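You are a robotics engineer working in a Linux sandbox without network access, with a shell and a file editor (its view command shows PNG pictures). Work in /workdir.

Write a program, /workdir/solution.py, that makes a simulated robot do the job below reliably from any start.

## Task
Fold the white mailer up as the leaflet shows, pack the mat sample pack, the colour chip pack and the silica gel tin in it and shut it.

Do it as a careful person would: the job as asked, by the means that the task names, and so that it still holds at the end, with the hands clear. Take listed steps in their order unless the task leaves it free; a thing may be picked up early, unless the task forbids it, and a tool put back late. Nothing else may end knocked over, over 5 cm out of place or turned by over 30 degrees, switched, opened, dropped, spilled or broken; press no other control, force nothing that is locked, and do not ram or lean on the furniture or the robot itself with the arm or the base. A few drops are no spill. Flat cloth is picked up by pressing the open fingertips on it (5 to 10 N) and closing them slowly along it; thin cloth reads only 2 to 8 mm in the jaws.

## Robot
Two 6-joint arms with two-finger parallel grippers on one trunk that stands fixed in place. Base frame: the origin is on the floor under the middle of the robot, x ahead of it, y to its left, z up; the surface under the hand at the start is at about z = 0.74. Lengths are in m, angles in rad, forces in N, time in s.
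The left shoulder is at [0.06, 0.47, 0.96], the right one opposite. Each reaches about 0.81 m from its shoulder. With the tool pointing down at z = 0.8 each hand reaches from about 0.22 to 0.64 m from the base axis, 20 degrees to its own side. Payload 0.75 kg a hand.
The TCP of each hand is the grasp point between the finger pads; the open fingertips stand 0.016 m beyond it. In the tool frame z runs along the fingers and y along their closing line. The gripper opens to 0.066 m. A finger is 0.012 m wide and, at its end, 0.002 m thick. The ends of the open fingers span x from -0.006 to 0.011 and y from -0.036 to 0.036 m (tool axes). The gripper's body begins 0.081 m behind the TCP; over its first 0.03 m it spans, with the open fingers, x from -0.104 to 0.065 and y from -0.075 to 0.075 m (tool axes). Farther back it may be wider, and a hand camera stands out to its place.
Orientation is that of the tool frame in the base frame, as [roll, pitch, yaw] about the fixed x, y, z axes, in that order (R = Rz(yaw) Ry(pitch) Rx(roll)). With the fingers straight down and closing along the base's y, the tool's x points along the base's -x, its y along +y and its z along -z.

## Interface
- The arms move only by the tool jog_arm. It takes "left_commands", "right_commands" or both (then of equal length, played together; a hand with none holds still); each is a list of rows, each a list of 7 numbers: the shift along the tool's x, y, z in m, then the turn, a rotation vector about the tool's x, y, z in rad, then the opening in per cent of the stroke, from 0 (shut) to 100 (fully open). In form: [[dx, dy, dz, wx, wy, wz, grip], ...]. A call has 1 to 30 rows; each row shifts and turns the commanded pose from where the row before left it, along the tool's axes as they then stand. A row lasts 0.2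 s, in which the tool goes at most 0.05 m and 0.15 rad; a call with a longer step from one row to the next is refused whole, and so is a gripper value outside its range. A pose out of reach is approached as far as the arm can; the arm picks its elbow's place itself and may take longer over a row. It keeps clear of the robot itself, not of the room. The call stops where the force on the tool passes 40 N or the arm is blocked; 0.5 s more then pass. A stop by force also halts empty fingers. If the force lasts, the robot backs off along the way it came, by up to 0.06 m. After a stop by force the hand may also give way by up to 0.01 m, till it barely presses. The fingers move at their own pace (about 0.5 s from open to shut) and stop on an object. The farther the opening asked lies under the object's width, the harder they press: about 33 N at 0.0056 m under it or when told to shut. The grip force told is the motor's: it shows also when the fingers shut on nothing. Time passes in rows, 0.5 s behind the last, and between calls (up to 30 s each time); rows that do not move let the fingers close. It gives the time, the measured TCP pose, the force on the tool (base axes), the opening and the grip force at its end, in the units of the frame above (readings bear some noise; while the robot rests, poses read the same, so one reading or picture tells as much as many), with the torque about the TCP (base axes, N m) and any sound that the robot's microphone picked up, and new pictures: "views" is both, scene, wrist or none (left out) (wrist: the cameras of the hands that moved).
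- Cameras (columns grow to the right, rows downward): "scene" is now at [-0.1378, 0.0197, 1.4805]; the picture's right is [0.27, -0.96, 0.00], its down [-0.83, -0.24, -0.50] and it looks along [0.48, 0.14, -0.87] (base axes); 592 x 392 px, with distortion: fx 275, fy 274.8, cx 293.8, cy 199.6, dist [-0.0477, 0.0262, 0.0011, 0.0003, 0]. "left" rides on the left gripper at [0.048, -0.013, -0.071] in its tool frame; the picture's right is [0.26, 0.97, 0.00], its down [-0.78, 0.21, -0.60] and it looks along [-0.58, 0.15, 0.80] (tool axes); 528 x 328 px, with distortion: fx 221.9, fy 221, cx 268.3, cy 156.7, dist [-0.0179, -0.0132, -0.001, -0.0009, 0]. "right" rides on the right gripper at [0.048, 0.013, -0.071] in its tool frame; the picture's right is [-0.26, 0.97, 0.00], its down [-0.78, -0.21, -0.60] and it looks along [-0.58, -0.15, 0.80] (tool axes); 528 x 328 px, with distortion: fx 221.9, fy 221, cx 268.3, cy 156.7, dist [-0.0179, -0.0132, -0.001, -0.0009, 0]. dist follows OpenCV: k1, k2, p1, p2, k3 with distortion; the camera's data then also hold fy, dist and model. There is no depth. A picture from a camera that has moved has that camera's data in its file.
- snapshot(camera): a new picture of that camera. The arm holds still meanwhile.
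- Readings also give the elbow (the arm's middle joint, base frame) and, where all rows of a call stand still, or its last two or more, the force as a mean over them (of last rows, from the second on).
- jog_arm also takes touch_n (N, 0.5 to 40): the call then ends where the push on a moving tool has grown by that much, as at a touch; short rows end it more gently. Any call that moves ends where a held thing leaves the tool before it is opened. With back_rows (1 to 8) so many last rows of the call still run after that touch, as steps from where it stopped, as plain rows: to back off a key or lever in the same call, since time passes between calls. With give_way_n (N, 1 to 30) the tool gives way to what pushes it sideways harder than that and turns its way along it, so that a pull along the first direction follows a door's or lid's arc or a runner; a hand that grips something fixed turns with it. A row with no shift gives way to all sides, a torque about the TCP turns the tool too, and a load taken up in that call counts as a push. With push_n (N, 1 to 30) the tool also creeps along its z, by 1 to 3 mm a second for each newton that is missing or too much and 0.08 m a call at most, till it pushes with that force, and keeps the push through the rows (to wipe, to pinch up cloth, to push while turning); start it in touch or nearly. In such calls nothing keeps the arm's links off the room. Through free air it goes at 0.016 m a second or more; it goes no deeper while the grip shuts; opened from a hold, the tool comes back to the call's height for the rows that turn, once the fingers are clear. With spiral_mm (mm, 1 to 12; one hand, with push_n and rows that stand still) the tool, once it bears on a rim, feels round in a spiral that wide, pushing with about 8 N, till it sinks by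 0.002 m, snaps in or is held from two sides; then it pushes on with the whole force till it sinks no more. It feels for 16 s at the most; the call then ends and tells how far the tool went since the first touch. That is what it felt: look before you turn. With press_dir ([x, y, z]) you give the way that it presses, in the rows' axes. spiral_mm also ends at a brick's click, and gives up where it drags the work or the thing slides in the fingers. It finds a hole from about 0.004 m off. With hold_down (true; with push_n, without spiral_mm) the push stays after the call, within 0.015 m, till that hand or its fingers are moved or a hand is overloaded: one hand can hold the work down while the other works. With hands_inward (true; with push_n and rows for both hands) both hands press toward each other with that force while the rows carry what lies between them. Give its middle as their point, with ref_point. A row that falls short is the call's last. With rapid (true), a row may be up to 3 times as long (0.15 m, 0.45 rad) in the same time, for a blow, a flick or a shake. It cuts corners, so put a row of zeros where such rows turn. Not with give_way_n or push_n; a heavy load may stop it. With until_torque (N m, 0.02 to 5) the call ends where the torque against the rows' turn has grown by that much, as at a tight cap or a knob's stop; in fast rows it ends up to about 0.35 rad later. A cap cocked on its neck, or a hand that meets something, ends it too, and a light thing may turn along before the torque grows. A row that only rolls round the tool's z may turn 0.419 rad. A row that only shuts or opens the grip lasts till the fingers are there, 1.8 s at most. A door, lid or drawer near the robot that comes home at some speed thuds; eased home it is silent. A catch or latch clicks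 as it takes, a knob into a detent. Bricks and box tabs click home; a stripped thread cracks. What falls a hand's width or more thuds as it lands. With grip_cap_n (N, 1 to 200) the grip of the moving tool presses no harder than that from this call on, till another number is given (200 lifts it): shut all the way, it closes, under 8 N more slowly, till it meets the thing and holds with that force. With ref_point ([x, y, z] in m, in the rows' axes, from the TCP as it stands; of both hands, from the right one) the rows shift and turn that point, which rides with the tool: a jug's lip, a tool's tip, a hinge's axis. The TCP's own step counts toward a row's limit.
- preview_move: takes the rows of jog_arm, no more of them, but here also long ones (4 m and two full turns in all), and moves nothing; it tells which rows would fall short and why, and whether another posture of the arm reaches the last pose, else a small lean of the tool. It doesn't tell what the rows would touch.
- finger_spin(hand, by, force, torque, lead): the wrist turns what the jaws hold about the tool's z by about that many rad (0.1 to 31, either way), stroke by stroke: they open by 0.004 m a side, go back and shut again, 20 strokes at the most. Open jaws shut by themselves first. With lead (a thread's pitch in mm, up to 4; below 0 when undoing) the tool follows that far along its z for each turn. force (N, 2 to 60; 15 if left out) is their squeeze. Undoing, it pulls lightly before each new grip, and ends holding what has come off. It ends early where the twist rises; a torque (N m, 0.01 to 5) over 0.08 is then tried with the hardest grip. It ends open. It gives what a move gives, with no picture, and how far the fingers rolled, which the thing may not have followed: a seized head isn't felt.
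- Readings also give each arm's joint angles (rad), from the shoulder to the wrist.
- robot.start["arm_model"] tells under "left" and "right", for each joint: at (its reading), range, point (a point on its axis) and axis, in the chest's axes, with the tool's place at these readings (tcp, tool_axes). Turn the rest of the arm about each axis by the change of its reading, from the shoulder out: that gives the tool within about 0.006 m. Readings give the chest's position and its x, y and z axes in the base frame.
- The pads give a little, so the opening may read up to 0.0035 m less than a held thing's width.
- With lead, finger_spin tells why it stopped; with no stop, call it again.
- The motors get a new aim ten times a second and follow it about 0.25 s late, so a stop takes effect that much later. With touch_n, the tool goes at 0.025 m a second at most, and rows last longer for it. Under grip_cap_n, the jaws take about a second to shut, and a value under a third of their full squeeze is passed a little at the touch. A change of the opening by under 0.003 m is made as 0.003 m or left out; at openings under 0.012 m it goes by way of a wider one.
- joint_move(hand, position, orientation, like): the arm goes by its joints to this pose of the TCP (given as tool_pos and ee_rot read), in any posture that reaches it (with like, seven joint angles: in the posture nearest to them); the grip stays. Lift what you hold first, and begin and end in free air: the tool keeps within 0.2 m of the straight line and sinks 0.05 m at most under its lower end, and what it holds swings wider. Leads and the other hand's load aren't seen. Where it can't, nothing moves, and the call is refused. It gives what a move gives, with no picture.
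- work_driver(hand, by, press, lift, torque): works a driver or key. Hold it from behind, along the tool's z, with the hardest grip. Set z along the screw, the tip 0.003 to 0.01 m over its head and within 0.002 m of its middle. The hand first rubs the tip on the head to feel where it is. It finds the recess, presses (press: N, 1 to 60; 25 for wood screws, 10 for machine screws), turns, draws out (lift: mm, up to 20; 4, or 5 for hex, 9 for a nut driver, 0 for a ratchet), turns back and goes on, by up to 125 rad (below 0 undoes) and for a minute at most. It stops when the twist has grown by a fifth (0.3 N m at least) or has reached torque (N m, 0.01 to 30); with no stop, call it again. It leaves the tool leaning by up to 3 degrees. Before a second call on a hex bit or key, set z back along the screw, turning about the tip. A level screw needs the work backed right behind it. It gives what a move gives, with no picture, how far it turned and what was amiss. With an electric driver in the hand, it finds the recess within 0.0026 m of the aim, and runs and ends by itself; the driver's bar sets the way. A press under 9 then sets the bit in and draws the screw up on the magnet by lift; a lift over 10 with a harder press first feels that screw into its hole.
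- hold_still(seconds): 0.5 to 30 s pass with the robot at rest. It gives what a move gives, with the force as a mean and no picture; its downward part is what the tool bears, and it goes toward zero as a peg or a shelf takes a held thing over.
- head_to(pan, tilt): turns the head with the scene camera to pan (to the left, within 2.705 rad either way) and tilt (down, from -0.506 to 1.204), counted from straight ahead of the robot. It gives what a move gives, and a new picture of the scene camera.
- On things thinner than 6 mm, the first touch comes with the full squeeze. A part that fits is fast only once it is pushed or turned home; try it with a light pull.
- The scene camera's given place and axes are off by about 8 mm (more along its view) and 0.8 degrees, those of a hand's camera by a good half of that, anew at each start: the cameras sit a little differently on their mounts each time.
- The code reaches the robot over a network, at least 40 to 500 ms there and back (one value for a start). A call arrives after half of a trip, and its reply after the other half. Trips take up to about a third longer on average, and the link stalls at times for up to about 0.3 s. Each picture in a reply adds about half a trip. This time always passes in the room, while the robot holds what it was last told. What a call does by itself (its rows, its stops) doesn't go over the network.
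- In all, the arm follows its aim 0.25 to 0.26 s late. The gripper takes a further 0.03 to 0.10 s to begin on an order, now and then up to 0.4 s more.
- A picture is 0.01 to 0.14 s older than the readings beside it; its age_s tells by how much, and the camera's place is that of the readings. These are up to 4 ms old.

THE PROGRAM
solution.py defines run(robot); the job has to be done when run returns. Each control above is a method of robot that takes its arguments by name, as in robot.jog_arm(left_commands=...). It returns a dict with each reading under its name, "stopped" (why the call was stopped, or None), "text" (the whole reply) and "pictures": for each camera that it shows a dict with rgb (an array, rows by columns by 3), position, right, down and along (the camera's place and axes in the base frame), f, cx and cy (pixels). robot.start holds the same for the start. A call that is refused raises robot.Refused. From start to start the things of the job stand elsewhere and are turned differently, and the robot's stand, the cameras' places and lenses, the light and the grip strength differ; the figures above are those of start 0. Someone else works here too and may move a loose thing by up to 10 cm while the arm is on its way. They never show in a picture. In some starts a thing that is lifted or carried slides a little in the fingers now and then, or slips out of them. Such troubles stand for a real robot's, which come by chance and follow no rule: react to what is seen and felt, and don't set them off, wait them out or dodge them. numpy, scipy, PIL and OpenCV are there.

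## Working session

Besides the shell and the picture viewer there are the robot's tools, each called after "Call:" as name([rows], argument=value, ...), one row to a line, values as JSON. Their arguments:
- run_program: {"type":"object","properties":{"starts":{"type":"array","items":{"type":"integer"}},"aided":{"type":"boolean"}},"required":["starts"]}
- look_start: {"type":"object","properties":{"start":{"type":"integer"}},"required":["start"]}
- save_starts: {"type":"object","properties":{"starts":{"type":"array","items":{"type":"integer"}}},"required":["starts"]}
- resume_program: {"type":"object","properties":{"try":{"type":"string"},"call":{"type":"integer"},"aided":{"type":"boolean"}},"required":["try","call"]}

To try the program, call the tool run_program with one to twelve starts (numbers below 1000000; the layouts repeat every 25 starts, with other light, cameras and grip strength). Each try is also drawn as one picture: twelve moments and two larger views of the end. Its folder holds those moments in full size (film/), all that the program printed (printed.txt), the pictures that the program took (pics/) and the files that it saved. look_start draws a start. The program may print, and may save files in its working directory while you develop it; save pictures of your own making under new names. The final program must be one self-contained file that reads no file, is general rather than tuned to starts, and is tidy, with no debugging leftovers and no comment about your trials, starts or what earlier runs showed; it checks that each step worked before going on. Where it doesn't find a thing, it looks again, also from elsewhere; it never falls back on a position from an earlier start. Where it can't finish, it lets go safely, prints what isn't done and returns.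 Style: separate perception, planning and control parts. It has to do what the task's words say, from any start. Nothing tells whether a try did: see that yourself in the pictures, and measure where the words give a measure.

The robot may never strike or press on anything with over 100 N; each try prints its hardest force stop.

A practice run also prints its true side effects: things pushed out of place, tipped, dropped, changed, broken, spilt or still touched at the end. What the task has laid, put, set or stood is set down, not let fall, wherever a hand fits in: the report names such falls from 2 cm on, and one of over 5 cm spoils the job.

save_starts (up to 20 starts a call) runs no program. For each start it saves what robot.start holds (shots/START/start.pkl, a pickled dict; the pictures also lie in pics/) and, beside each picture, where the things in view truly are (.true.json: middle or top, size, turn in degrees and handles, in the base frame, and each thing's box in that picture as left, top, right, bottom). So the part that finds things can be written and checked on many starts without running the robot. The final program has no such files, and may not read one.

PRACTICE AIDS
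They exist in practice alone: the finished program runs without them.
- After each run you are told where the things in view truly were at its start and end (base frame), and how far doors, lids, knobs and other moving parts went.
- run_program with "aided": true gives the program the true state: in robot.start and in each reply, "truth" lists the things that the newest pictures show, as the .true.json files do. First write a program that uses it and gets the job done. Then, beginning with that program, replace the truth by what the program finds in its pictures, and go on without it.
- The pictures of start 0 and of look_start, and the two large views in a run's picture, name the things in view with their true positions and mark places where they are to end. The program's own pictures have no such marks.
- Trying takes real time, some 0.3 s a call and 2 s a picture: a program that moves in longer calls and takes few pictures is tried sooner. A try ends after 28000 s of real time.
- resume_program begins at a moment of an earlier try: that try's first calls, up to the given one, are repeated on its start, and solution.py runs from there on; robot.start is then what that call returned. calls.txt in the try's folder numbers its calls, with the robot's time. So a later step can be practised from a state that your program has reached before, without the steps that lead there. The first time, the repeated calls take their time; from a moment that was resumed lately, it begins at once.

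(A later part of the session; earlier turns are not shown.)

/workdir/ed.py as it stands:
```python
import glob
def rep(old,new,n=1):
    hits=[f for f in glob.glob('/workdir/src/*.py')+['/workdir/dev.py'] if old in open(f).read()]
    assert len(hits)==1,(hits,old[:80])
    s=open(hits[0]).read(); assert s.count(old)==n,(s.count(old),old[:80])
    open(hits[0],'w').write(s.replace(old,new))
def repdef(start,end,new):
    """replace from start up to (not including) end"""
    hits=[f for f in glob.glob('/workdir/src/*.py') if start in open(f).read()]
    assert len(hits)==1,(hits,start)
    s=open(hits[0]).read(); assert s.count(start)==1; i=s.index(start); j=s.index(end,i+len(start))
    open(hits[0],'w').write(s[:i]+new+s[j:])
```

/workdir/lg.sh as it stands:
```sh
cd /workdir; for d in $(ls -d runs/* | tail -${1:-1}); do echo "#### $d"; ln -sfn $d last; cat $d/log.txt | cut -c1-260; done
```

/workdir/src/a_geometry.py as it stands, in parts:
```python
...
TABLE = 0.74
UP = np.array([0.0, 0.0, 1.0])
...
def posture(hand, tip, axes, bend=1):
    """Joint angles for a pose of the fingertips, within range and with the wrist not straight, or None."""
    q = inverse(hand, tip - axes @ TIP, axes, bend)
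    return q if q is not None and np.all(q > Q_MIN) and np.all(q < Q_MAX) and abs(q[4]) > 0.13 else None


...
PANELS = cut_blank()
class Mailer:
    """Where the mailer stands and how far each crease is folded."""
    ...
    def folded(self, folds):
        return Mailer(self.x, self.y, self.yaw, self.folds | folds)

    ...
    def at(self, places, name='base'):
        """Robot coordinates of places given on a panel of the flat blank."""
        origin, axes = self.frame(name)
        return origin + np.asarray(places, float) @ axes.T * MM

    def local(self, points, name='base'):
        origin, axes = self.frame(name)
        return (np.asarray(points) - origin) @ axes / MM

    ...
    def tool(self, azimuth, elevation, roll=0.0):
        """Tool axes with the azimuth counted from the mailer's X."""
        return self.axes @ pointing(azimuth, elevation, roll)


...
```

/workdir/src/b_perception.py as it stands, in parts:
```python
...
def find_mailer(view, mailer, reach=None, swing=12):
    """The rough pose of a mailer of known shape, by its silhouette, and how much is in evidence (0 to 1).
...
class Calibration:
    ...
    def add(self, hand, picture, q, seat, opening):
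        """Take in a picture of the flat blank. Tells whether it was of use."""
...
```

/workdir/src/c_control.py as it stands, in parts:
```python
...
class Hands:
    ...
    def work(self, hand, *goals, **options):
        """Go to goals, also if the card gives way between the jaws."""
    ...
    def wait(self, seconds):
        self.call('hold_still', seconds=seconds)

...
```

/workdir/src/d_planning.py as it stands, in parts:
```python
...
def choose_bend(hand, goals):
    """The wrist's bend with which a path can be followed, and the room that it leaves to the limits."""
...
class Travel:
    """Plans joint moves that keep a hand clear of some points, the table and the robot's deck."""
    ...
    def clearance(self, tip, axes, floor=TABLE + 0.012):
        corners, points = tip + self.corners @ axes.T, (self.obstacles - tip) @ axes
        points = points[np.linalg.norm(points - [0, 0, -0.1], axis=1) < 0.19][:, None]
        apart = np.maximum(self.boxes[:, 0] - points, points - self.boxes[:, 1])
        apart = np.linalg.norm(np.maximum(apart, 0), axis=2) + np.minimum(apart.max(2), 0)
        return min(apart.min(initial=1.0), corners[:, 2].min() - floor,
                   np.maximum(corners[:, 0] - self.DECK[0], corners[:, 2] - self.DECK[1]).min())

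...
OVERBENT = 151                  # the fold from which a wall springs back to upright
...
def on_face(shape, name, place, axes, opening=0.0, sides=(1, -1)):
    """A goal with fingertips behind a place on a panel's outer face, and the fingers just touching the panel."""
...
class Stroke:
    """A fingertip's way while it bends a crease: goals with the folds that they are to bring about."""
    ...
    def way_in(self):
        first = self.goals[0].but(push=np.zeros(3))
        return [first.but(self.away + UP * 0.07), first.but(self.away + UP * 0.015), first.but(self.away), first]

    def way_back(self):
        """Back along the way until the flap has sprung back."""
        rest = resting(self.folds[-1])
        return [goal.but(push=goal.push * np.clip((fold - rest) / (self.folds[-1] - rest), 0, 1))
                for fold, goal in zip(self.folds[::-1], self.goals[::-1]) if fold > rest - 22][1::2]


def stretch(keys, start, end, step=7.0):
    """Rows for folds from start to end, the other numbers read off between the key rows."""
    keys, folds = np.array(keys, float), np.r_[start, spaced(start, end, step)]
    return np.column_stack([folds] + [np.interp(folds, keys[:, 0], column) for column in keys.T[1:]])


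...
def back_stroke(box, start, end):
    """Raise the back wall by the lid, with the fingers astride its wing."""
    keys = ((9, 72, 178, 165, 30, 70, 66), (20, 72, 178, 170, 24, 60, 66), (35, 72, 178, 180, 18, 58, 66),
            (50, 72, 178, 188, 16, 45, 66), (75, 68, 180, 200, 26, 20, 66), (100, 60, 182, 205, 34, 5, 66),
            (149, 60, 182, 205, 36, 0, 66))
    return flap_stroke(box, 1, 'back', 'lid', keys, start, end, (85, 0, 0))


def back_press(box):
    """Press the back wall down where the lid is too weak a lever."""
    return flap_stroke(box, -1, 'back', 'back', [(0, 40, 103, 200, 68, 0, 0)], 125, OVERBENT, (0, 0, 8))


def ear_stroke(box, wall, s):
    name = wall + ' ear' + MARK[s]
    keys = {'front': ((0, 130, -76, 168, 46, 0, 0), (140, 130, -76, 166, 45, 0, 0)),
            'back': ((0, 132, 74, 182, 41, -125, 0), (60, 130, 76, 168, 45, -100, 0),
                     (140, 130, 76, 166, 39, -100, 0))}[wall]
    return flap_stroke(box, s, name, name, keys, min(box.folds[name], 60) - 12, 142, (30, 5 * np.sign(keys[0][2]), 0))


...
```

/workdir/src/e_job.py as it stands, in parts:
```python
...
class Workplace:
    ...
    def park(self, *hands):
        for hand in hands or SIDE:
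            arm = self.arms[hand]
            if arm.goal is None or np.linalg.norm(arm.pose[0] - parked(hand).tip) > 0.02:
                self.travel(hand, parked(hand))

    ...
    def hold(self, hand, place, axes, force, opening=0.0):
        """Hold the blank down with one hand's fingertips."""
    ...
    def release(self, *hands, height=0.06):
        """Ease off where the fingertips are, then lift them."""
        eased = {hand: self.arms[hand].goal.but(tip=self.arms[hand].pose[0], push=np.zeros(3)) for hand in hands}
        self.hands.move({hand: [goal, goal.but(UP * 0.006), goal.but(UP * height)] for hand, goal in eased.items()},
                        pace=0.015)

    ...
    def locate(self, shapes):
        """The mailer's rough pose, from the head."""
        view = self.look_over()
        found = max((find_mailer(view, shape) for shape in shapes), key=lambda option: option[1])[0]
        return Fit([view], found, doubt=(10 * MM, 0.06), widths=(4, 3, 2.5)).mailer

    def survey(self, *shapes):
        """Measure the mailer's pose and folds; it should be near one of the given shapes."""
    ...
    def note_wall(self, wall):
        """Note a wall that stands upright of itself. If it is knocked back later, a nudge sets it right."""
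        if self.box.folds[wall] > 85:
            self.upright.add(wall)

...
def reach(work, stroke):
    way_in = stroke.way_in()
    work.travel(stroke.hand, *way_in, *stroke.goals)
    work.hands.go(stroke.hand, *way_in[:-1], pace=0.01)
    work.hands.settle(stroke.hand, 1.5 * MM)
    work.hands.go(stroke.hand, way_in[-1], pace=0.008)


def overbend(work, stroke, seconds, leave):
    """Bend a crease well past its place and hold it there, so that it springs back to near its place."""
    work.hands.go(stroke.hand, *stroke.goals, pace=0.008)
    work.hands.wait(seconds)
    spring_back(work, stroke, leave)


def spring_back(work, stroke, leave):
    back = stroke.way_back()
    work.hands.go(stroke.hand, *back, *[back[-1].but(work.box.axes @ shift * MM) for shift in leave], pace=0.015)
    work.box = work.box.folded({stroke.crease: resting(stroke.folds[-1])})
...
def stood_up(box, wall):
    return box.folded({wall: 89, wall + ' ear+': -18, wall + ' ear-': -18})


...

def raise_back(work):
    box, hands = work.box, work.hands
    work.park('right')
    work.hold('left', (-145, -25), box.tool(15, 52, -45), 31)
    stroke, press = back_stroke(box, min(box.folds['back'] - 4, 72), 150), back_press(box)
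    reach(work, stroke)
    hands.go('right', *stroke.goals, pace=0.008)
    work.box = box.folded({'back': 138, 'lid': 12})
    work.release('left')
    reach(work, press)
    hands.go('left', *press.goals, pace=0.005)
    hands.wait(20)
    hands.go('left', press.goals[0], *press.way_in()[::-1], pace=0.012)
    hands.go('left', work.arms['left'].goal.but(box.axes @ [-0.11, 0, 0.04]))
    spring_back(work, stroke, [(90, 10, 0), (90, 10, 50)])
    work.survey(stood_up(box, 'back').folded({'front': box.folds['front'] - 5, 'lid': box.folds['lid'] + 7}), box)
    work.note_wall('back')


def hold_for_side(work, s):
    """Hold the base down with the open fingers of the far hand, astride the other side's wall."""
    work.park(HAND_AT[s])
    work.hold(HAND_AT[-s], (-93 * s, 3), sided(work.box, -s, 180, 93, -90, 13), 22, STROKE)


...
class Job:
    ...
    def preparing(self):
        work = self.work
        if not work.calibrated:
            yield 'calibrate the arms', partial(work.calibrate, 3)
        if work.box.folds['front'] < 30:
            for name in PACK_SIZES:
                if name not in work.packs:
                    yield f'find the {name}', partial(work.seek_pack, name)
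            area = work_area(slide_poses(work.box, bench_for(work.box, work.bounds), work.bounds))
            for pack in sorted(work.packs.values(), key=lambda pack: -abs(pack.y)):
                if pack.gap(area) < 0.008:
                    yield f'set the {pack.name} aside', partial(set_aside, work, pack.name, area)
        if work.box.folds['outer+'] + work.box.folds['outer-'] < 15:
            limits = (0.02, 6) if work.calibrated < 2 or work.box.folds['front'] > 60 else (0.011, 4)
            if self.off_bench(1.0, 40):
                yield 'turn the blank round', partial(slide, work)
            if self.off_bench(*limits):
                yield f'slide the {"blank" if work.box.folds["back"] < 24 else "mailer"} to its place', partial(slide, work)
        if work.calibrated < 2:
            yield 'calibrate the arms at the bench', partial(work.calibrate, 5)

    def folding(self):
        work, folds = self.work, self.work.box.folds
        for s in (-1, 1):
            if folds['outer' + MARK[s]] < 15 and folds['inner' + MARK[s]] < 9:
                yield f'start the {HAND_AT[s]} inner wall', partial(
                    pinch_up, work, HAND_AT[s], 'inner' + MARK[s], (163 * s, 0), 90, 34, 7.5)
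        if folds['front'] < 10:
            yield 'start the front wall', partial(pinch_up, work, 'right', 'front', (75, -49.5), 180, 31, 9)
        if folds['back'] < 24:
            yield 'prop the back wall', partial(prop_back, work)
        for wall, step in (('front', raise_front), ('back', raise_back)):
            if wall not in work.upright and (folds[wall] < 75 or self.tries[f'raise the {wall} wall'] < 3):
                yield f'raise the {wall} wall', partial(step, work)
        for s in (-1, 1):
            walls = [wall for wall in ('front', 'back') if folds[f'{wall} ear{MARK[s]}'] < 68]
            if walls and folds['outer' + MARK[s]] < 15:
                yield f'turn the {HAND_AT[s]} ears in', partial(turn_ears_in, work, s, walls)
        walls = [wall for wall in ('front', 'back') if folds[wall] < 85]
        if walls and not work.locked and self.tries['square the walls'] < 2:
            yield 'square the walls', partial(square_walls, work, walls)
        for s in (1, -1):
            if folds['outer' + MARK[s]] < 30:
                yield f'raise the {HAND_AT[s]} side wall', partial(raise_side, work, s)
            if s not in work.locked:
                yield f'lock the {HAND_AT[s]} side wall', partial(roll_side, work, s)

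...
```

```bash
cd /workdir && sh lg.sh 1
```

```text
#### runs/080_start5
191 prop back wall 44s:  [370,31,-89,t0] B=42 F=13 i+=17 i-=16 w+=6 | d(1,-2,-1) w+:0 750/940
221 slide mailer to its place 18s:  [415,4,-91,t0] B=38 F=14 i+=17 i-=16 w+=6 | d(1,-2,0) w+:0 730/885
   MOVED 252 white  [408.   8. 741. -91.   0.] -> [423.   4. 742. -85.   1.]
239 raise front wall 29s:  [423,4,-85,t0] B=39 F=47 i+=17 i-=16 w+=6 | d(2,-2,0)  610/718
263 slide mailer to its place 19s:  [416,2,-89,t0] B=39 F=47 i+=17 i-=16 w+=6 | d(1,-2,-0)  763/910
281 raise front wall 34s:  [419,3,-87,t0] B=39 F=87 FE+=-12 FE-=-12 i+=17 i-=16 w+=6 | d(2,-2,-0)  680/870
    . 306 hold:1598 l e[0 1 2] F[0 0 1] o0.0 g26.0 [419,3,-87,t0] B=39 F=87 FE+=-12 FE-=-12
    . 307 hold:1599 l e[-1 1 1] F[-2 -2 3] o0.0 g25.9 [419,2,-87,t0] B=39 F=87 FE+=-12 FE-=-12
    . 308 hold:1600 l e[0 -1 0] F[2 0 9] o0.0 g25.4 [419,2,-87,t0] B=39 F=87 FE+=-12 FE-=-12
    . 309 hold:1600 l e[0 0 0] F[5 4 22] o0.0 g26.3 [419,3,-87,t0] B=39 F=87 FE+=-12 FE-=-12
    . 311 reach:1950 r e[0 0 2] F[1 -5 2] o66.0 g0.1 [419,3,-87,t0] B=39 F=87 FE+=-12 FE-=-12
    . 312 reach:1951 r e[0 1 -1] F[1 -4 2] o66.0 g0.0 [419,3,-87,t0] B=39 F=87 FE+=-12 FE-=-12
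    . 313 reach:1952 r e[-1 -1 1] F[3 -5 2] o66.0 g0.0 [419,3,-87,t0] B=39 F=87 FE+=-12 FE-=-12
    . 314 raise_back:2005 r e[2 66 52] F[-1 6 -2] o66.0 g0.1 [419,3,-87,t1] B=39 F=87 FE+=-12 FE-=-12 lid=5
    . 315 raise_back:2005 r e[0 6 4] F[0 3 4] o66.0 g0.0 [418,3,-87,t0] B=39 BE-=-4 F=87 FE+=-12 FE-=-12 lid=14
   MOVED 316 white  [423.   4. 742. -85.   1.] -> [407.   0. 755. -91.  15.]
    . 316 release:1605 l e[-1 0 0] F[1 1 -4] o0.0 g26.2 [407,0,-91,t15] B=39 BE+=-6 BE-=-6 F=86 FE+=-12 FE-=-12 lid=6
    . 319 reach:1950 l e[0 0 2] F[0 0 1] o0.0 g26.3 [407,0,-91,t15] B=139 BE+=-6 BE-=-6 F=86 FE+=-12 FE-=-12 lid=6
    . 320 reach:1951 l e[1 -1 0] F[2 1 1] o0.0 g26.0 [407,0,-91,t15] B=139 BE+=-6 BE-=-6 F=86 FE+=-12 FE-=-12 lid=6
    . 321 reach:1952 l e[1 -1 0] F[1 0 1] o0.0 g26.0 [407,0,-91,t15] B=139 BE+=-6 BE-=-6 F=86 FE+=-12 FE-=-12 lid=6
   MOVED 322 white  [407.   0. 755. -91.  15.] -> [390.  -1. 741. -95.   0.]
    . 322 raise_back:2009 l e[4 -5 -4] F[2 4 9] o0.0 g26.0 [390,-1,-95,t0] B=137 F=86 FE+=-12 FE-=-12
    . 324 raise_back:2011 l e[0 0 -3] F[0 1 -3] o0.0 g25.6 [388,-1,-94,t0] B=138 BE+=-5 BE-=-5 F=86 FE+=-12 FE-=-12 lid=3
    . 325 raise_back:2012 l e[1 2 0] F[3 4 -1] o0.0 g25.4 [388,-1,-94,t0] B=138 BE+=-5 BE-=-5 F=86 FE+=-12 FE-=-12 lid=3
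   MOVED 326 white  [390.  -1. 741. -95.   0.] -> [ 366.    3.  742. -100.    0.]
    . 326 spring_back:1964 r e[0 1 -3] F[0 2 -2] o66.0 g0.2 [366,3,-100,t0] B=70 F=86 FE+=-12 FE-=-12
    . 328 look_from:1629 l e[1 1 0] F[1 3 1] o66.0 g0.1 [366,3,-100,t0] B=70 F=86 FE+=-12 FE-=-12
303 raise back wall 135s:  [366,3,-100,t0] B=70 F=86 FE+=-12 FE-=-12 i+=17 i-=16 w+=4 | d(2,-1,-180) F:72 B:86 lid:12 tuck:34 FE+:-2 BE+:-12 w+:52 FE-:-1 BE-:-14 141/728 327/686
345 turn blank round 37s:  [387,-29,-131,t0] B=60 F=85 FE+=-12 FE-=-12 i+=17 i-=16 w+=3 | d(1,-3,-180) F:60 B:84 lid:15 tuck:35 FE+:-2 BE+:-12 w+:58 FE-:-1 BE-:-12 324/522
367 turn blank round 25s:  [373,-25,-134,t0] B=58 F=84 FE+=-12 FE-=-12 i+=17 i-=16 w+=3 | d(1,-3,180) F:58 B:83 lid:18 tuck:36 FE+:-2 BE+:-12 w+:58 FE-:-1 BE-:-12 335/512
388 turn blank round 29s:  [373,-39,-138,t0] B=58 F=77 FE+=-12 FE-=-17 i+=17 i-=16 w+=3 | d(1,-2,180) F:58 B:76 lid:16 tuck:35 FE+:-2 BE+:-16 w+:114 FE-:-1 BE-:-11 247/400
stop before turn the blank round 409
calls 409 time 369 cpu 138
```

```bash
cd /workdir && python - <<'E'
from ed import *
repdef("def back_press(box):","def ear_stroke",'''def back_press(box, start):
    """Lay the back wall over by the lid, which is too weak a lever for more; then slide down onto it and press."""
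    keys = ((70, 78, 176, 218, 30, 0), (110, 68, 176, 212, 38, 0), (128, 64, 172, 208, 45, 0),
            (135, 60, 104, 205, 52, 0))
    stroke = Stroke('right', 'back', box.axes @ [0.004, 0.022, 0])
    for fold, x, y, *tool in stretch(keys, start, OVERBENT, 3.5):
        shape, name = box.folded({'back': fold}), 'lid' if y > PANELS['lid'].pivot[1] else 'back'
        stroke.add(shape, name, on_face(shape, name, (x, y), box.tool(*tool)), 'back')
        if fold > 128:
            stroke.goals[-1].push = -UP * 1.15 * np.linalg.norm(stroke.goals[-1].push)
    return stroke


''')
repdef("def raise_back(work):","def hold_for_side",'''def raise_back(work):
    """Raise the back wall by the lid; once it stands, overbend it."""
    box, low = work.box, work.box.folds['back'] < 62
    work.park('right')
    work.hold('left', (-145, -25), box.tool(15, 52, -45), 31)
    stroke = back_stroke(box, box.folds['back'] - 4, 148) if low else back_press(box, box.folds['back'] - 4)
    reach(work, stroke)
    overbend(work, stroke, 3 if low else 20, [(90, 10, 0), (90, 10, 50)] if low else [(5, 15, 0), (70, 15, 20)])
    work.release('left')
    work.survey(box.folded({'back': 75, 'lid': box.folds['lid'] + 7}) if low else stood_up(box, 'back'), box)
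    work.note_wall('back')


''')
rep('''    work.hands.wait(seconds)
    spring_back(work, stroke, leave)


def spring_back(work, stroke, leave):
    back = stroke.way_back()
''','''    work.hands.wait(seconds)
    back = stroke.way_back()
''')
rep("found = max((find_mailer(view, shape) for shape in shapes), key=lambda option: option[1])[0]",
    "reach = 0.16 if shapes[0].folds['back'] > 24 else None\n        found = max((find_mailer(view, shape, reach, 36) for shape in shapes), key=lambda option: option[1])[0]")
rep("self.tries[f'raise the {wall} wall'] < 3","self.tries[f'raise the {wall} wall'] < 4")
rep("work.box.folds['front'] > 60 else","work.box.folds['front'] > 30 else")
rep("(0.02, 6) if work.calibrated","(0.02, 8) if work.calibrated")
E
cat >> lib.py <<'E'
def cl(h,g,box,others=(),skip=('base',)):
    pts=np.vstack([box.at(p.points,n) for n,p in PANELS.items() if n not in skip]+list(others))
    pts=pts[pts[:,2]>TABLE+.012]
    T=Travel(h,g.opening,pts); T.boxes=T.boxes[2:]
    return round(T.clearance(g.tip,g.axes,0)*1000)
E
cat > t1.py <<'E'
from lib import *
for pose in ((.415,0,-90),(.43,.01,-84),(.425,-.02,-95),(.425,.025,-85)):
    b=Mailer(pose[0],pose[1],np.radians(pose[2])).folded({'back':72,'front':87,'lid':7}); S=back_press(b,66)
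    print(pose,np.round(choose_bend('right',S.way_in()+S.goals),2),[posture('right',g.tip,g.axes) is not None for g in S.way_in()+S.goals[:3]])
print([(int(f),cl('right',g,b.folded({'back':f})),*np.round(b.local(g.tip)).astype(int).tolist(),int(np.linalg.norm(g.push))) for f,g in list(zip(S.folds,S.goals))[::2]])
E
python t1.py
```

```text
(0.415, 0, -90) [ 1. -1.] [False, False, False, False, False, False, False]
(0.43, 0.01, -84) [ 1. -1.] [False, False, False, False, False, False, False]
(0.425, -0.02, -95) [ 1. -1.] [False, False, False, False, False, True, True]
(0.425, 0.025, -85) [ 1. -1.] [False, False, False, False, False, False, False]
[(66, 44, 78, 103, 115, 0), (72, 44, 77, 88, 120, 0), (79, 43, 76, 73, 124, 0), (86, 43, 74, 58, 125, 1), (93, 42, 72, 43, 125, 1), (100, 42, 70, 27, 123, 1), (106, 42, 69, 13, 119, 1), (113, 43, 67, 0, 113, 1), (120, 44, 66, -11, 105, 1), (127, 45, 64, -22, 95, 1), (134, 33, 61, 13, 49, 3), (140, 38, 60, 15, 38, 9), (147, 45, 60, 12, 33, 12)]
```

```bash
cd /workdir && wc -l src/*.py dev.py exp.py && cat exp.py && cat src/d_planning.py
```

```text
   303 src/a_geometry.py
   532 src/b_perception.py
   211 src/c_control.py
   495 src/d_planning.py
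   796 src/e_job.py
    93 dev.py
     1 exp.py
  2431 total
RESUME=('073_start5',191); STOP='bend the lid back'; TRACE=('raise the back',); ONLY=('back','front','lid')


# ======================================================================================
# Planning
# ======================================================================================

def parked(hand):
    return Goal([0.27, 0.42 * SIDE[hand], 0.98], pointing(-25 * SIDE[hand], 85))


def choose_bend(hand, goals):
    """The wrist's bend with which a path can be followed, and the room that it leaves to the limits."""
    steps = goals[:1] + [between(a, b, share) for a, b in zip(goals, goals[1:]) for share in spaced(
        0, 1, 1 / max(1, np.linalg.norm(b.tip - a.tip) / 0.02, np.linalg.norm(turn_of(a.axes.T @ b.axes)) / 0.08))]
    best = (1, -1.0)
    for bend in (1, -1):
        qs = [posture(hand, step.tip, step.axes, bend) for step in steps]
        if all(q is not None for q in qs) and np.abs(np.diff(qs, axis=0)).max(initial=0) < 0.9:
            qs = np.array(qs)
            room = min(np.min(qs - Q_MIN), np.min(Q_MAX - qs), np.abs(qs[:, 4]).min())
            best = max(best, (bend, room if bend > 0 else 0.15 * room), key=lambda option: option[1])
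    return best


def hand_cloud(hand, tip, axes, opening):
    return tip + np.vstack([box_points(*box, 0.025) for box in hand_boxes(hand, opening)]) @ axes.T


LEAN = 0.25         # the leaflet leans back by at least this part of the height


def leaflet_cloud(bounds):
    return np.array([[x + LEAN * height, y, TABLE + height]
                     for x, y in bounds[::2] if x < 0.85 for height in np.arange(0, 0.28, 0.03)]).reshape(-1, 3)


class Travel:
    """Plans joint moves that keep a hand clear of some points, the table and the robot's deck."""

    MARGIN = 0.03
    DECK = (0.215, 0.835)         # the deck ends at this x, and this is its top

    def __init__(self, hand, opening, obstacles, load=0.0):
        self.hand, self.obstacles, self.boxes = hand, obstacles, hand_boxes(hand, opening)
        if load:
            self.boxes = np.vstack([self.boxes, [[(-load, -0.03, -0.012), (load, 0.03, 0.008)]]])
        self.corners = np.vstack([box_points(*box, 1.0) for box in self.boxes])

    def clearance(self, tip, axes, floor=TABLE + 0.012):
        corners, points = tip + self.corners @ axes.T, (self.obstacles - tip) @ axes
        points = points[np.linalg.norm(points - [0, 0, -0.1], axis=1) < 0.19][:, None]
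        apart = np.maximum(self.boxes[:, 0] - points, points - self.boxes[:, 1])
        apart = np.linalg.norm(np.maximum(apart, 0), axis=2) + np.minimum(apart.max(2), 0)
        return min(apart.min(initial=1.0), corners[:, 2].min() - floor,
                   np.maximum(corners[:, 0] - self.DECK[0], corners[:, 2] - self.DECK[1]).min())

    def risk(self, start, end):
        """The cost of one move between two postures: one, and more for coming close or swinging wide."""
        shares = np.r_[0, spaced(0, 1, 0.09 / max(np.abs(end - start)[:3].max() * 2, np.abs(end - start).max(), 0.3))]
        poses = [forward(self.hand, start + share * (end - start)) for share in shares]
        places = np.array([place for place, _ in poses])
        astray = np.linalg.norm(places - places[0] - shares[:, None] * (places[-1] - places[0]), axis=1).max()
        if astray > 0.17 or places[:, 2].min() < min(places[0, 2], places[-1, 2]) - 0.04:
            return 1e4
        gaps = np.array([self.clearance(place + axes @ TIP, axes) for place, axes in poses])
        wanted = np.clip(min(gaps[0], gaps[-1]) - 0.002, 0.015, self.MARGIN)
        return 1 + np.sum(np.maximum(wanted - gaps, 0) ** 2) / (5 * MM) ** 2

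    def around(self, goal, bend):
        """Stations near a goal, farther from the work, each with its posture and the risk between the two."""
        side, home = SIDE[self.hand], posture(self.hand, goal.tip, goal.axes, bend)
        stations = []
        for shift in ((0, 0, 0.07), (0, 0.08 * side, 0.05), (-0.02, 0.03 * side, 0.15), (-0.04, 0.14 * side, 0.14),
                      (-0.08, 0.08 * side, 0.22)):
            station = goal.but(shift)
            q = posture(self.hand, station.tip, station.axes, bend)
            if home is not None and q is not None:
                stations.append(([(station, bend)], q, self.risk(home, q)))
        return stations

    def plan(self, joints, goal, bend, detour=False):
        """Goals with their wrist bends that lead from a posture to a goal; with detour, by the parking place."""
        end, rest = posture(self.hand, goal.tip, goal.axes, bend), parked(self.hand)
        if end is None:
            raise Trouble(f'the {self.hand} hand does not reach {np.round(goal.tip, 3)}')
        if not detour and self.risk(joints, end) < 1.5:
            return [(goal, bend)]
        place, axes = forward(self.hand, joints)
        exits = [([], joints, 0.0)] + self.around(Goal(place + axes @ TIP, axes), np.copysign(1, joints[4]))
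        entries = [([], end, 0.0)] + self.around(goal, bend)
        middle = posture(self.hand, rest.tip, rest.axes)
        out, into = (min([(risk + self.risk(q, middle), legs) for legs, q, risk in stations], key=lambda o: o[0])
                     for stations in (exits, entries))
        best = (out[0] + into[0], out[1] + [(rest, 1)] + into[1])
        for (first, start, risk), (last, stop, more) in [(a, b) for a in exits for b in entries if not detour]:
            if risk + more + 1 < best[0]:
                best = min(best, (risk + more + self.risk(start, stop), first + last), key=lambda option: option[0])
        return best[1] + [(goal, bend)]


def viewpoint(hand, target, swing, elevation, roll, distance):
    """A goal from which the hand's camera looks at a target, or as near to it as is in reach."""
    side = SIDE[hand]
    axes = pointing(bearing(hand, target) + swing * side, elevation, roll * side)
    eye = target - distance * axes @ [-0.577, 0.153 * side, 0.802]
    tip = eye + axes @ (TIP - [0.048, -0.013 * side, -0.071])
    tip[2] = max(tip[2], TABLE + 0.09)
    for _ in range(20):
        q = posture(hand, tip, axes)
        if q is not None and q[2] > 0.45 and q[4] > 0.25:
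            return Goal(tip, axes)
        tip[:2] += 0.015 * unit(shoulder(hand)[:2] - tip[:2])
    return None


def finger_ends(axes, opening, sides=(1, -1)):
    """Corners of the fingers' ends, from the point between them."""
    return np.array([[x * MM, side * (opening / 2 + y * MM), 0.0]
                     for side in sides for x in (-5.5, 5.5) for y in (0, 2.6)]) @ axes.T


def finger_toward(axes, direction):
    """The side of the finger that lies farther in a direction."""
    return np.sign(axes[:, 1] @ direction)


def touching(point, normal, axes, opening=0.0, sides=(1, -1)):
    """A goal with the ends of these fingers on the surface through a point."""
    ends = finger_ends(axes, opening, sides)
    middle = ends.mean(0)
    return Goal(point - middle - normal * np.min((ends - middle) @ normal), axes, opening)


def pressing(point, axes, opening=0.0):
    """Goals that set the fingertips on a level surface."""
    return [touching(point + UP * height * MM, UP, axes, opening) for height in (30, 5, -1.5)]


# ------------------------------------------------------------------------- working a crease

MARK, HAND_AT = {1: '+', -1: '-'}, {1: 'right', -1: 'left'}
OVERBENT = 151                  # the fold from which a wall springs back to upright
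CREASE_STRENGTH = 1.15          # N m for each metre of crease while it gives
CREASE_LENGTH = {'front': 189, 'back': 189, 'lid': 175, 'tuck': 165, 'front ear': 57, 'back ear': 57,
                 'wing': 92, 'outer': 107, 'top': 99, 'inner': 99}


def crease_torque(name):
    return CREASE_STRENGTH * CREASE_LENGTH[name.rstrip('+-')] * MM


def resting(fold):
    """The fold to which a crease springs back after it was held there."""
    return 0.595 * fold


def outer_normal(shape, name):
    return -shape.frame(name)[1][:, 2]


def push_on(shape, name, point, crease):
    """The force square on a panel's outer face that makes a crease give."""
    inward = -outer_normal(shape, name)
    panel = PANELS[crease]
    lever = np.cross(point - shape.at(panel.pivot, crease), inward) @ shape.frame(crease)[1] @ panel.axis
    return inward * crease_torque(crease) / max(lever, 0.025)


def on_face(shape, name, place, axes, opening=0.0, sides=(1, -1)):
    """A goal with fingertips behind a place on a panel's outer face, and the fingers just touching the panel."""
    normal = outer_normal(shape, name)
    goal = touching(shape.at([*place, 0], name), normal, axes, opening, sides)
    rim = (shape.at(np.c_[RIMS[name][0], np.zeros(len(RIMS[name][0]))], name) - goal.tip) @ axes / MM
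    gap, half = 0.0, opening / 2 / MM
    for side in sides:
        faces = np.array([[0, 0, 1], [0, 0, -1], [-1, 0, 0.34], [1, 0, 0.21], [0, side, 0.41], [0, -side, -0.085]])
        depths = [0, 97, 5.5, 5.5, half + 2.6, -half] - rim @ faces.T
        rates = faces @ (normal @ axes) + 1e-9
        leaving = np.min(np.where(rates < 0, -depths / rates, np.inf), 1)
        entering = np.max(np.where(rates > 0, -depths / rates, -np.inf), 1)
        gap = np.max(leaving[entering < leaving], initial=gap)
    return goal.but(normal * gap * MM)


def pinching(foot, outward, upright, tilt, span):
    """A goal with one fingertip at foot and the other that far outward, raised by tilt degrees."""
    axes = turn(np.cross(outward, UP) * np.radians(tilt)) @ upright
    return Goal(foot + axes[:, 1] * finger_toward(axes, outward) * span / 2, axes, span)


def blend(*keys, step=7.0):
    """Rows of numbers that lead through the key rows, their first number in small steps."""
    keys = np.array(keys, float)
    return np.vstack([keys[:1]] + [a + share * (b - a) for a, b in zip(keys, keys[1:])
                                   for share in spaced(0, 1, step / max(abs(b[0] - a[0]), 1e-6))[:, None]])


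def sided(box, s, azimuth, elevation, roll, lean=0.0):
    """Tool axes for work on the + side, or their mirror image for the - side, leaning away from the lid."""
    return turn(box.axes[:, 0] * np.radians(lean)) @ box.tool(90 + s * (azimuth - 90), elevation, s * roll)


class Stroke:
    """A fingertip's way while it bends a crease: goals with the folds that they are to bring about."""

    def __init__(self, hand, crease, away):
        self.hand, self.crease, self.away = hand, crease, away
        self.folds, self.goals = [], []

    def add(self, shape, name, goal, crease=None, squeeze=0.0):
        """Append a goal; its push grows over the first degrees to what makes the crease give."""
        self.folds.append(shape.folds[self.crease])
        share = min(1.0, (self.folds[-1] - self.folds[0]) / 25)
        if name in ('front', 'back'):       # folded this far, a wall has to bend its ears back as well
            share += np.interp(self.folds[-1], (134, 144), (0, 2))
        along = shape.frame(name)[1] @ PANELS[name].outward
        self.goals.append(goal.but(push=0.85 * share * push_on(shape, name, goal.tip, crease or self.crease)
                                   - squeeze * along))

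    def way_in(self):
        first = self.goals[0].but(push=np.zeros(3))
        return [first.but(self.away + UP * 0.07), first.but(self.away + UP * 0.015), first.but(self.away), first]

    def way_back(self):
        """Back along the way until the flap has sprung back."""
        rest = resting(self.folds[-1])
        return [goal.but(push=goal.push * np.clip((fold - rest) / (self.folds[-1] - rest), 0, 1))
                for fold, goal in zip(self.folds[::-1], self.goals[::-1]) if fold > rest - 22][1::2]


def stretch(keys, start, end, step=7.0):
    """Rows for folds from start to end, the other numbers read off between the key rows."""
    keys, folds = np.array(keys, float), np.r_[start, spaced(start, end, step)]
    return np.column_stack([folds] + [np.interp(folds, keys[:, 0], column) for column in keys.T[1:]])


def flap_stroke(box, s, crease, name, keys, start, end, away, squeeze=0.0):
    """Bend a crease by the outer face of a panel, with the finger that lies on that side.

    Each key row gives a fold, the place on the panel, the tool's azimuth, elevation and roll, and the opening.
    """
    stroke = Stroke(HAND_AT[s], crease, box.axes @ np.multiply(away, [s, 1, 1]) * MM)
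    for fold, x, y, azimuth, elevation, roll, opening in stretch(keys, start, end):
        shape, axes = box.folded({crease: fold}), sided(box, s, azimuth, elevation, roll)
        side = finger_toward(axes, outer_normal(shape, name))
        goal = on_face(shape, name, (s * x, y), axes, opening * MM, [side] if opening else (1, -1))
        stroke.add(shape, name, goal, crease, squeeze * np.clip((55 - fold) / 20, 0, 1))
    return stroke


def front_stroke(box, start, end, x=40):
    keys = ((10, x, -108, 92, 68, -90, 66), (30, x, -102, 95, 66, -90, 66), (60, x, -100, 100, 64, -90, 45),
            (95, x, -100, 105, 62, -90, 38))
    return flap_stroke(box, 1, 'front', 'front', keys, start, end, (0, -18, 0), 5.0)


def back_stroke(box, start, end):
    """Raise the back wall by the lid, with the fingers astride its wing."""
    keys = ((9, 72, 178, 165, 30, 70, 66), (20, 72, 178, 170, 24, 60, 66), (35, 72, 178, 180, 18, 58, 66),
            (50, 72, 178, 188, 16, 45, 66), (75, 68, 180, 200, 26, 20, 66), (100, 60, 182, 205, 34, 5, 66),
            (149, 60, 182, 205, 36, 0, 66))
    return flap_stroke(box, 1, 'back', 'lid', keys, start, end, (85, 0, 0))


def back_press(box, start):
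    """Lay the back wall over by the lid, which is too weak a lever for more; then slide down onto it and press."""
    keys = ((70, 78, 176, 218, 30, 0), (110, 68, 176, 212, 38, 0), (128, 64, 172, 208, 45, 0),
            (135, 60, 104, 205, 52, 0))
    stroke = Stroke('right', 'back', box.axes @ [0.004, 0.022, 0])
    for fold, x, y, *tool in stretch(keys, start, OVERBENT, 3.5):
        shape, name = box.folded({'back': fold}), 'lid' if y > PANELS['lid'].pivot[1] else 'back'
        stroke.add(shape, name, on_face(shape, name, (x, y), box.tool(*tool)), 'back')
        if fold > 128:
            stroke.goals[-1].push = -UP * 1.15 * np.linalg.norm(stroke.goals[-1].push)
    return stroke


def ear_stroke(box, wall, s):
    name = wall + ' ear' + MARK[s]
    keys = {'front': ((0, 130, -76, 168, 46, 0, 0), (140, 130, -76, 166, 45, 0, 0)),
            'back': ((0, 132, 74, 182, 41, -125, 0), (60, 130, 76, 168, 45, -100, 0),
                     (140, 130, 76, 166, 39, -100, 0))}[wall]
    return flap_stroke(box, s, name, name, keys, min(box.folds[name], 60) - 12, 142, (30, 5 * np.sign(keys[0][2]), 0))


def side_names(s):
    return [name + MARK[s] for name in ('outer', 'top', 'inner')]


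def raising_stroke(box, s):
    """Scoop a side wall up with the outer finger."""
    outer, top, inner = side_names(s)
    stroke, bent = Stroke(HAND_AT[s], outer, box.axes @ [0.02 * s, 0, 0]), box.folds[inner]
    for _, *folds, depth, elevation, roll, lean, opening in blend(
            (0, 0, 0, bent, 0.4 * bent, 67, -70, 2, 60), (25, 12, 6, max(bent, 27), 14, 66, -72, 6, 60),
            (100, 90, 8, 29, 22, 65, -78, 10, 50)):
        shape, axes = box.folded(dict(zip((outer, top, inner), folds))), sided(box, s, 180, elevation, roll, lean)
        goal = on_face(shape, inner, ((224.7 - depth) * s, 0), axes, opening * MM,
                       [finger_toward(axes, s * box.axes[:, 0])])
        stroke.add(shape, inner, goal, outer, 3.5 * np.clip(2 - folds[0] / 15, 0, 1))
    return stroke


def rolling_stroke(box, s):
    """Push a raised side wall over and down with the inner finger, while the outer one backs it.

    The finger starts close to the narrow top panel, so that its crease gives before the inner wall's.
    """
    names, outward = side_names(s), s * box.axes[:, 0]
    rest = [box.folds[name] for name in names]
    stroke = Stroke(HAND_AT[s], names[0], 0.02 * outer_normal(box, names[2]))
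    for _, *folds, reach, elevation, roll, slack, force in blend(
            (0, *rest, 11, 62, -52, 25, 0), (40, 89, rest[1] + 3, rest[2] + 4, 8, 62, -70, 15, 2),
            (65, 91, 25, 32, 7, 64, -76, 10, 12), (125, 90, 90, 40, 8, 68, -84, 8, 12),
            (150, 90, 90, 58, 28, 79, -90, 5, 4), (170, 90, 86, 75, 42, 91, -90, 4, 3)):
        shape = box.folded(dict(zip(names, np.maximum(folds, rest))))
        axes = sided(box, s, 180, elevation, roll, 12)
        side = finger_toward(axes, -outward)
        pusher = on_face(shape, names[2], ((166.2 + reach) * s, 0), axes, 0.0, [side]).tip
        across, normal = -side * axes[:, 1], outer_normal(shape, names[0])
        room = (shape.at([130 * s, 0, 0], names[0]) - pusher) @ normal + slack * MM
        opening = np.clip(room / max(across @ normal, 0.1), 0.013, STROKE)
        stroke.add(shape, names[2], Goal(pusher + across * opening / 2, axes, opening), names[2])
        stroke.goals[-1].push = -force * outer_normal(shape, names[2])
    return stroke


def holding(shape, name, place, heading, flip, opening=0.0, tilt=0.0):
    """A goal with the fingertips on both faces of a panel, pointing along it; heading is counted from its X."""
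    frame = shape.frame(name)[1] @ rot_z(np.radians(heading)) @ rot_y(np.radians(tilt))
    axes = np.column_stack([flip * frame[:, 1], flip * frame[:, 2], frame[:, 0]])
    return Goal(shape.at([*place, CARD / 2], name), axes, opening)


# ------------------------------------------------------------------------ shutting the lid

def on_lid(box, fold, opening=0.0):
    """A grip on the lid, across its wing."""
    return holding(box.folded({'lid': fold}), 'lid', (74, 186), 180, 1, opening)


def on_wing(box, s, lid, wing, opening=0.0):
    shape = box.folded({'lid': lid, 'wing+': wing, 'wing-': wing})
    return holding(shape, 'wing' + MARK[s], (112 * s, 184), -90 - 9 * s, s, opening, -3)


def on_tuck(box, lid, tuck, opening=0.0):
    return holding(box.folded({'lid': lid, 'tuck': tuck}), 'tuck', (68, 245), 192, -1, opening)


def over_corner(shape, on_flap, hover, slack):
    """A goal with one fingertip on the tuck flap and the other on the lid, astride the crease between them."""
    crease, slant = PANELS['tuck'].pivot[1], np.radians(20)
    flap, lid = shape.at([10, crease + on_flap, -slack], 'tuck'), shape.at([10, crease - 24, -hover], 'lid')
    across = unit(flap - lid)
    square = np.cross(across, shape.axes[:, 0])
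    square *= -np.sign(square[2])
    along = turn(-across * slant) @ square
    return Goal((flap + lid) / 2 - square * 5.5 * MM * np.sin(slant),
                np.column_stack([np.cross(across, along), across, along]), np.linalg.norm(flap - lid))


def shutting_goals(box):
    """Curl the tuck flap in with one finger while the other brings the lid down, then guide it home."""
    lid, tuck, goals = box.folds['lid'], box.folds['tuck'], []
    for _, *folds, on_flap, hover, slack, inward, downward in blend(
            (0, lid, tuck, 38, 5, 0, 0, 0), (30, lid + 6, max(tuck, 80), 37, 4, 0, 3, 0),
            (55, max(lid + 7, 52), 105, 34, 1, 0, 5, 1), (66, max(lid + 8, 57), 117, 32, 0, 0, 5.5, 2),
            (76, 67, 114, 31, 0, 0, 5, 3), (84, 73, 103, 28, 0, 10, 1, 5), (100, 88, 92, 25, 0, 18, 0, 7), step=4):
        shape = box.folded(dict(zip(('lid', 'tuck'), folds)))
        push = -inward * outer_normal(shape, 'tuck') - downward * outer_normal(shape, 'lid')
        goals.append(over_corner(shape, on_flap, hover, slack).but(push=push))
    return goals


# ----------------------------------------------------------------------- carrying a pack

def gripping(pack, half_turns, lean):
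    """A goal with the open fingertips beside a pack's long sides, leaning along its length."""
    axes = pointing(np.degrees(pack.yaw) + 180 * half_turns, 90 - lean)
    return Goal(pack.origin + UP * (6 + 5 * np.sin(np.radians(abs(lean)))) * MM, axes, STROKE)


def grip_room(travel, goal):
    """The room that a grip leaves to the arm's limits; below zero if it cannot be taken."""
    bend, room = choose_bend(travel.hand, [goal.but(UP * 0.08), goal])
    if bend < 0 or min(travel.clearance(goal.tip + UP * height, goal.axes, 0) for height in (0, 0.04)) < 2 * MM:
        return -1.0
    return min(room, 0.35)


def plan_carry(travel, pack, target, steepest):
    """The lean and the half turns of grips on a pack and at its target: the most upright that leave room."""
    best, free = (0.02, None), Travel(travel.hand, STROKE, np.zeros((0, 3)))
    for lean in range(-steepest, steepest + 1, 10):
        rooms = [max((grip_room(around, gripping(place, half_turns, lean)), half_turns) for half_turns in (0, 1))
                 for around, place in ((travel, pack), (free, target))]
        merit = min(rooms[0][0], rooms[1][0]) * (1 - abs(lean) / 100)
        if merit > best[0]:
            best = (merit, (lean, rooms[0][1], rooms[1][1]))
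    return best[1]


def plan_drag(travel, pack):
    """Goals that set the fingertips on a pack, and a shift that takes it toward easy reach; or None."""
    way = np.array([0.4, 0.36 * SIDE[travel.hand], TABLE]) - pack.origin
    way *= min(1.0, 0.08 / np.linalg.norm(way))
    spot, best = pack.origin + UP * pack.size[2] + 0.01 * unit(way), (0.02, None)
    for swing, elevation, roll in product(range(-150, 181, 30), (75, 60, 45), (0, 180)):
        path = pressing(spot, pointing(bearing(travel.hand, spot) + swing, elevation, roll))
        room = min(grip_room(travel, path[-1]), choose_bend(travel.hand, [*path, path[-1].but(way)])[1])
        best = max(best, (room * elevation / 75, (path, way)), key=lambda option: option[0])
    return best[1]


def work_area(poses):
    """Points that the packs have to keep clear of: where the blank passes, and where the hands go low."""
    low = np.vstack([box_points((0.27, -0.28), (0.68, 0.28), 0.015), box_points((0.48, -0.32), (0.68, -0.28), 0.015)])
    return np.vstack([np.c_[low, np.full(len(low), TABLE)]] + [pose.cloud() for pose in poses])


def crowds(pack, other):
    """Whether a pack leaves no room for the other, or for the fingers that will grip it."""
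    fingers = other.origin + box_points((-0.015, -0.05, 0), (0.015, 0.05, 0), 0.01) @ other.axes.T
    return pack.gap(np.vstack([other.cloud(0.01), fingers])) < 0.012


def parking_places(pack, hand, others, area):
    """Places for a pack beside the work, the handiest first."""
    places = [pack.placed(x, y * SIDE[hand], 0.0)
              for x, y in product(np.arange(0.31, 0.56, 0.03), (0.335, 0.37, 0.405, 0.44, 0.475))]
    places = [place for place in places if place.gap(area) > 0.02
              and not any(crowds(place, other) or crowds(other, place) for other in others)]
    handy = np.array([{MAT: 0.43, CHIPS: 0.34, TIN: 0.49}[pack.name], 0.37 * SIDE[hand], TABLE])
    return sorted(places, key=lambda place: np.linalg.norm(place.origin - handy))


# ------------------------------------------------------------------ sliding the flat blank

BENCH = Mailer(0.415, 0.0, -np.pi / 2)      # where the mailer is worked on: lid away from the robot
NEAREST = 0.365                             # no nearer than this can its front flap be pinched
BALANCE = np.array([0.0, 70.0, 0.0])        # the blank is turned about this place


def kept_back(mailer, bounds):
    """The mailer drawn toward the robot as far as it takes to stay clear of the leaflet."""
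    x, y, z = mailer.cloud().T
    overlap = np.max(x + 8 * MM - LEAN * (z - TABLE) - np.interp(y, bounds[:, 1], bounds[:, 0]))
    return mailer.placed(mailer.x - max(overlap, 0), mailer.y, mailer.yaw)


def bench_for(box, bounds):
    """Where a mailer of this shape is to stand."""
    places = [kept_back(box.placed(BENCH.x, y, BENCH.yaw), bounds) for y in (0.0, 0.025, -0.025)]
    place = next((place for place in places if place.x > NEAREST + 0.01), max(places, key=lambda place: place.x))
    return place.placed(max(place.x, NEAREST), place.y, place.yaw)


def slide_poses(box, target, bounds):
    """The mailer's poses on the way to a target. A long turn is made in front of the robot."""
    swing, start, end = wrap(target.yaw - box.yaw), box.at(BALANCE), target.at(BALANCE)
    poses = []
    for share in np.linspace(0, 1, 13 + int(abs(swing) * 4)):
        yaw, middle = box.yaw + share * swing, start + share * (end - start)
        poses.append(box.placed(*(middle - rot_z(yaw) @ BALANCE * MM)[:2], yaw))
    return poses[:1] + [kept_back(pose, bounds) for pose in poses[1:-1]] + poses[-1:]


def lies_flat(box, place):
    """Whether fingertips at a place of the blank would bear on card that lies on the table."""
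    flat = [PANELS[name] for name in PANELS if np.abs(box.face(name)[:, 2] - TABLE).max() < 7 * MM]
    probes = place[:2] + box_points((-7, -7), (7, 7), 14)
    return np.all(np.max([panel.depth(probes) for panel in flat], 0) > -0.5)


def plan_slide(poses):
    """A place on the blank for each hand's fingertips, their axes, and the poses as far as they take it."""
    tools = {hand: pointing(-85 * SIDE[hand], 66) for hand in SIDE}
    best = (1, 0.0, None)
    for middle in (0, 35, 70):
        for angle in np.radians(np.arange(0, 360, 10)):
            arm = (115 if middle == 0 else 98) * np.array([np.cos(angle), np.sin(angle), 0])
            places = {hand: [0, middle, CARD] + SIDE[hand] * arm for hand in SIDE}
            count, squareness = 0, np.inf
            for pose in poses if all(lies_flat(poses[0], place) for place in places.values()) else ():
                tips = {hand: pose.at(places[hand]) for hand in SIDE}
                apart = (tips['left'][1] - tips['right'][1]) / np.linalg.norm(2 * arm * MM)
                if apart < 0.76 or any(tip[0] < 0.275 or posture(hand, tip, tools[hand]) is None
                                       for hand, tip in tips.items()):
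                    break
                count, squareness = count + 1, min(squareness, apart)
            best = max(best, (count, squareness + middle * 5e-4, places), key=lambda option: option[:2])
    if best[0] < 2:
        raise Trouble('the mailer lies out of reach')
    return best[2], tools, poses[:best[0]]
```

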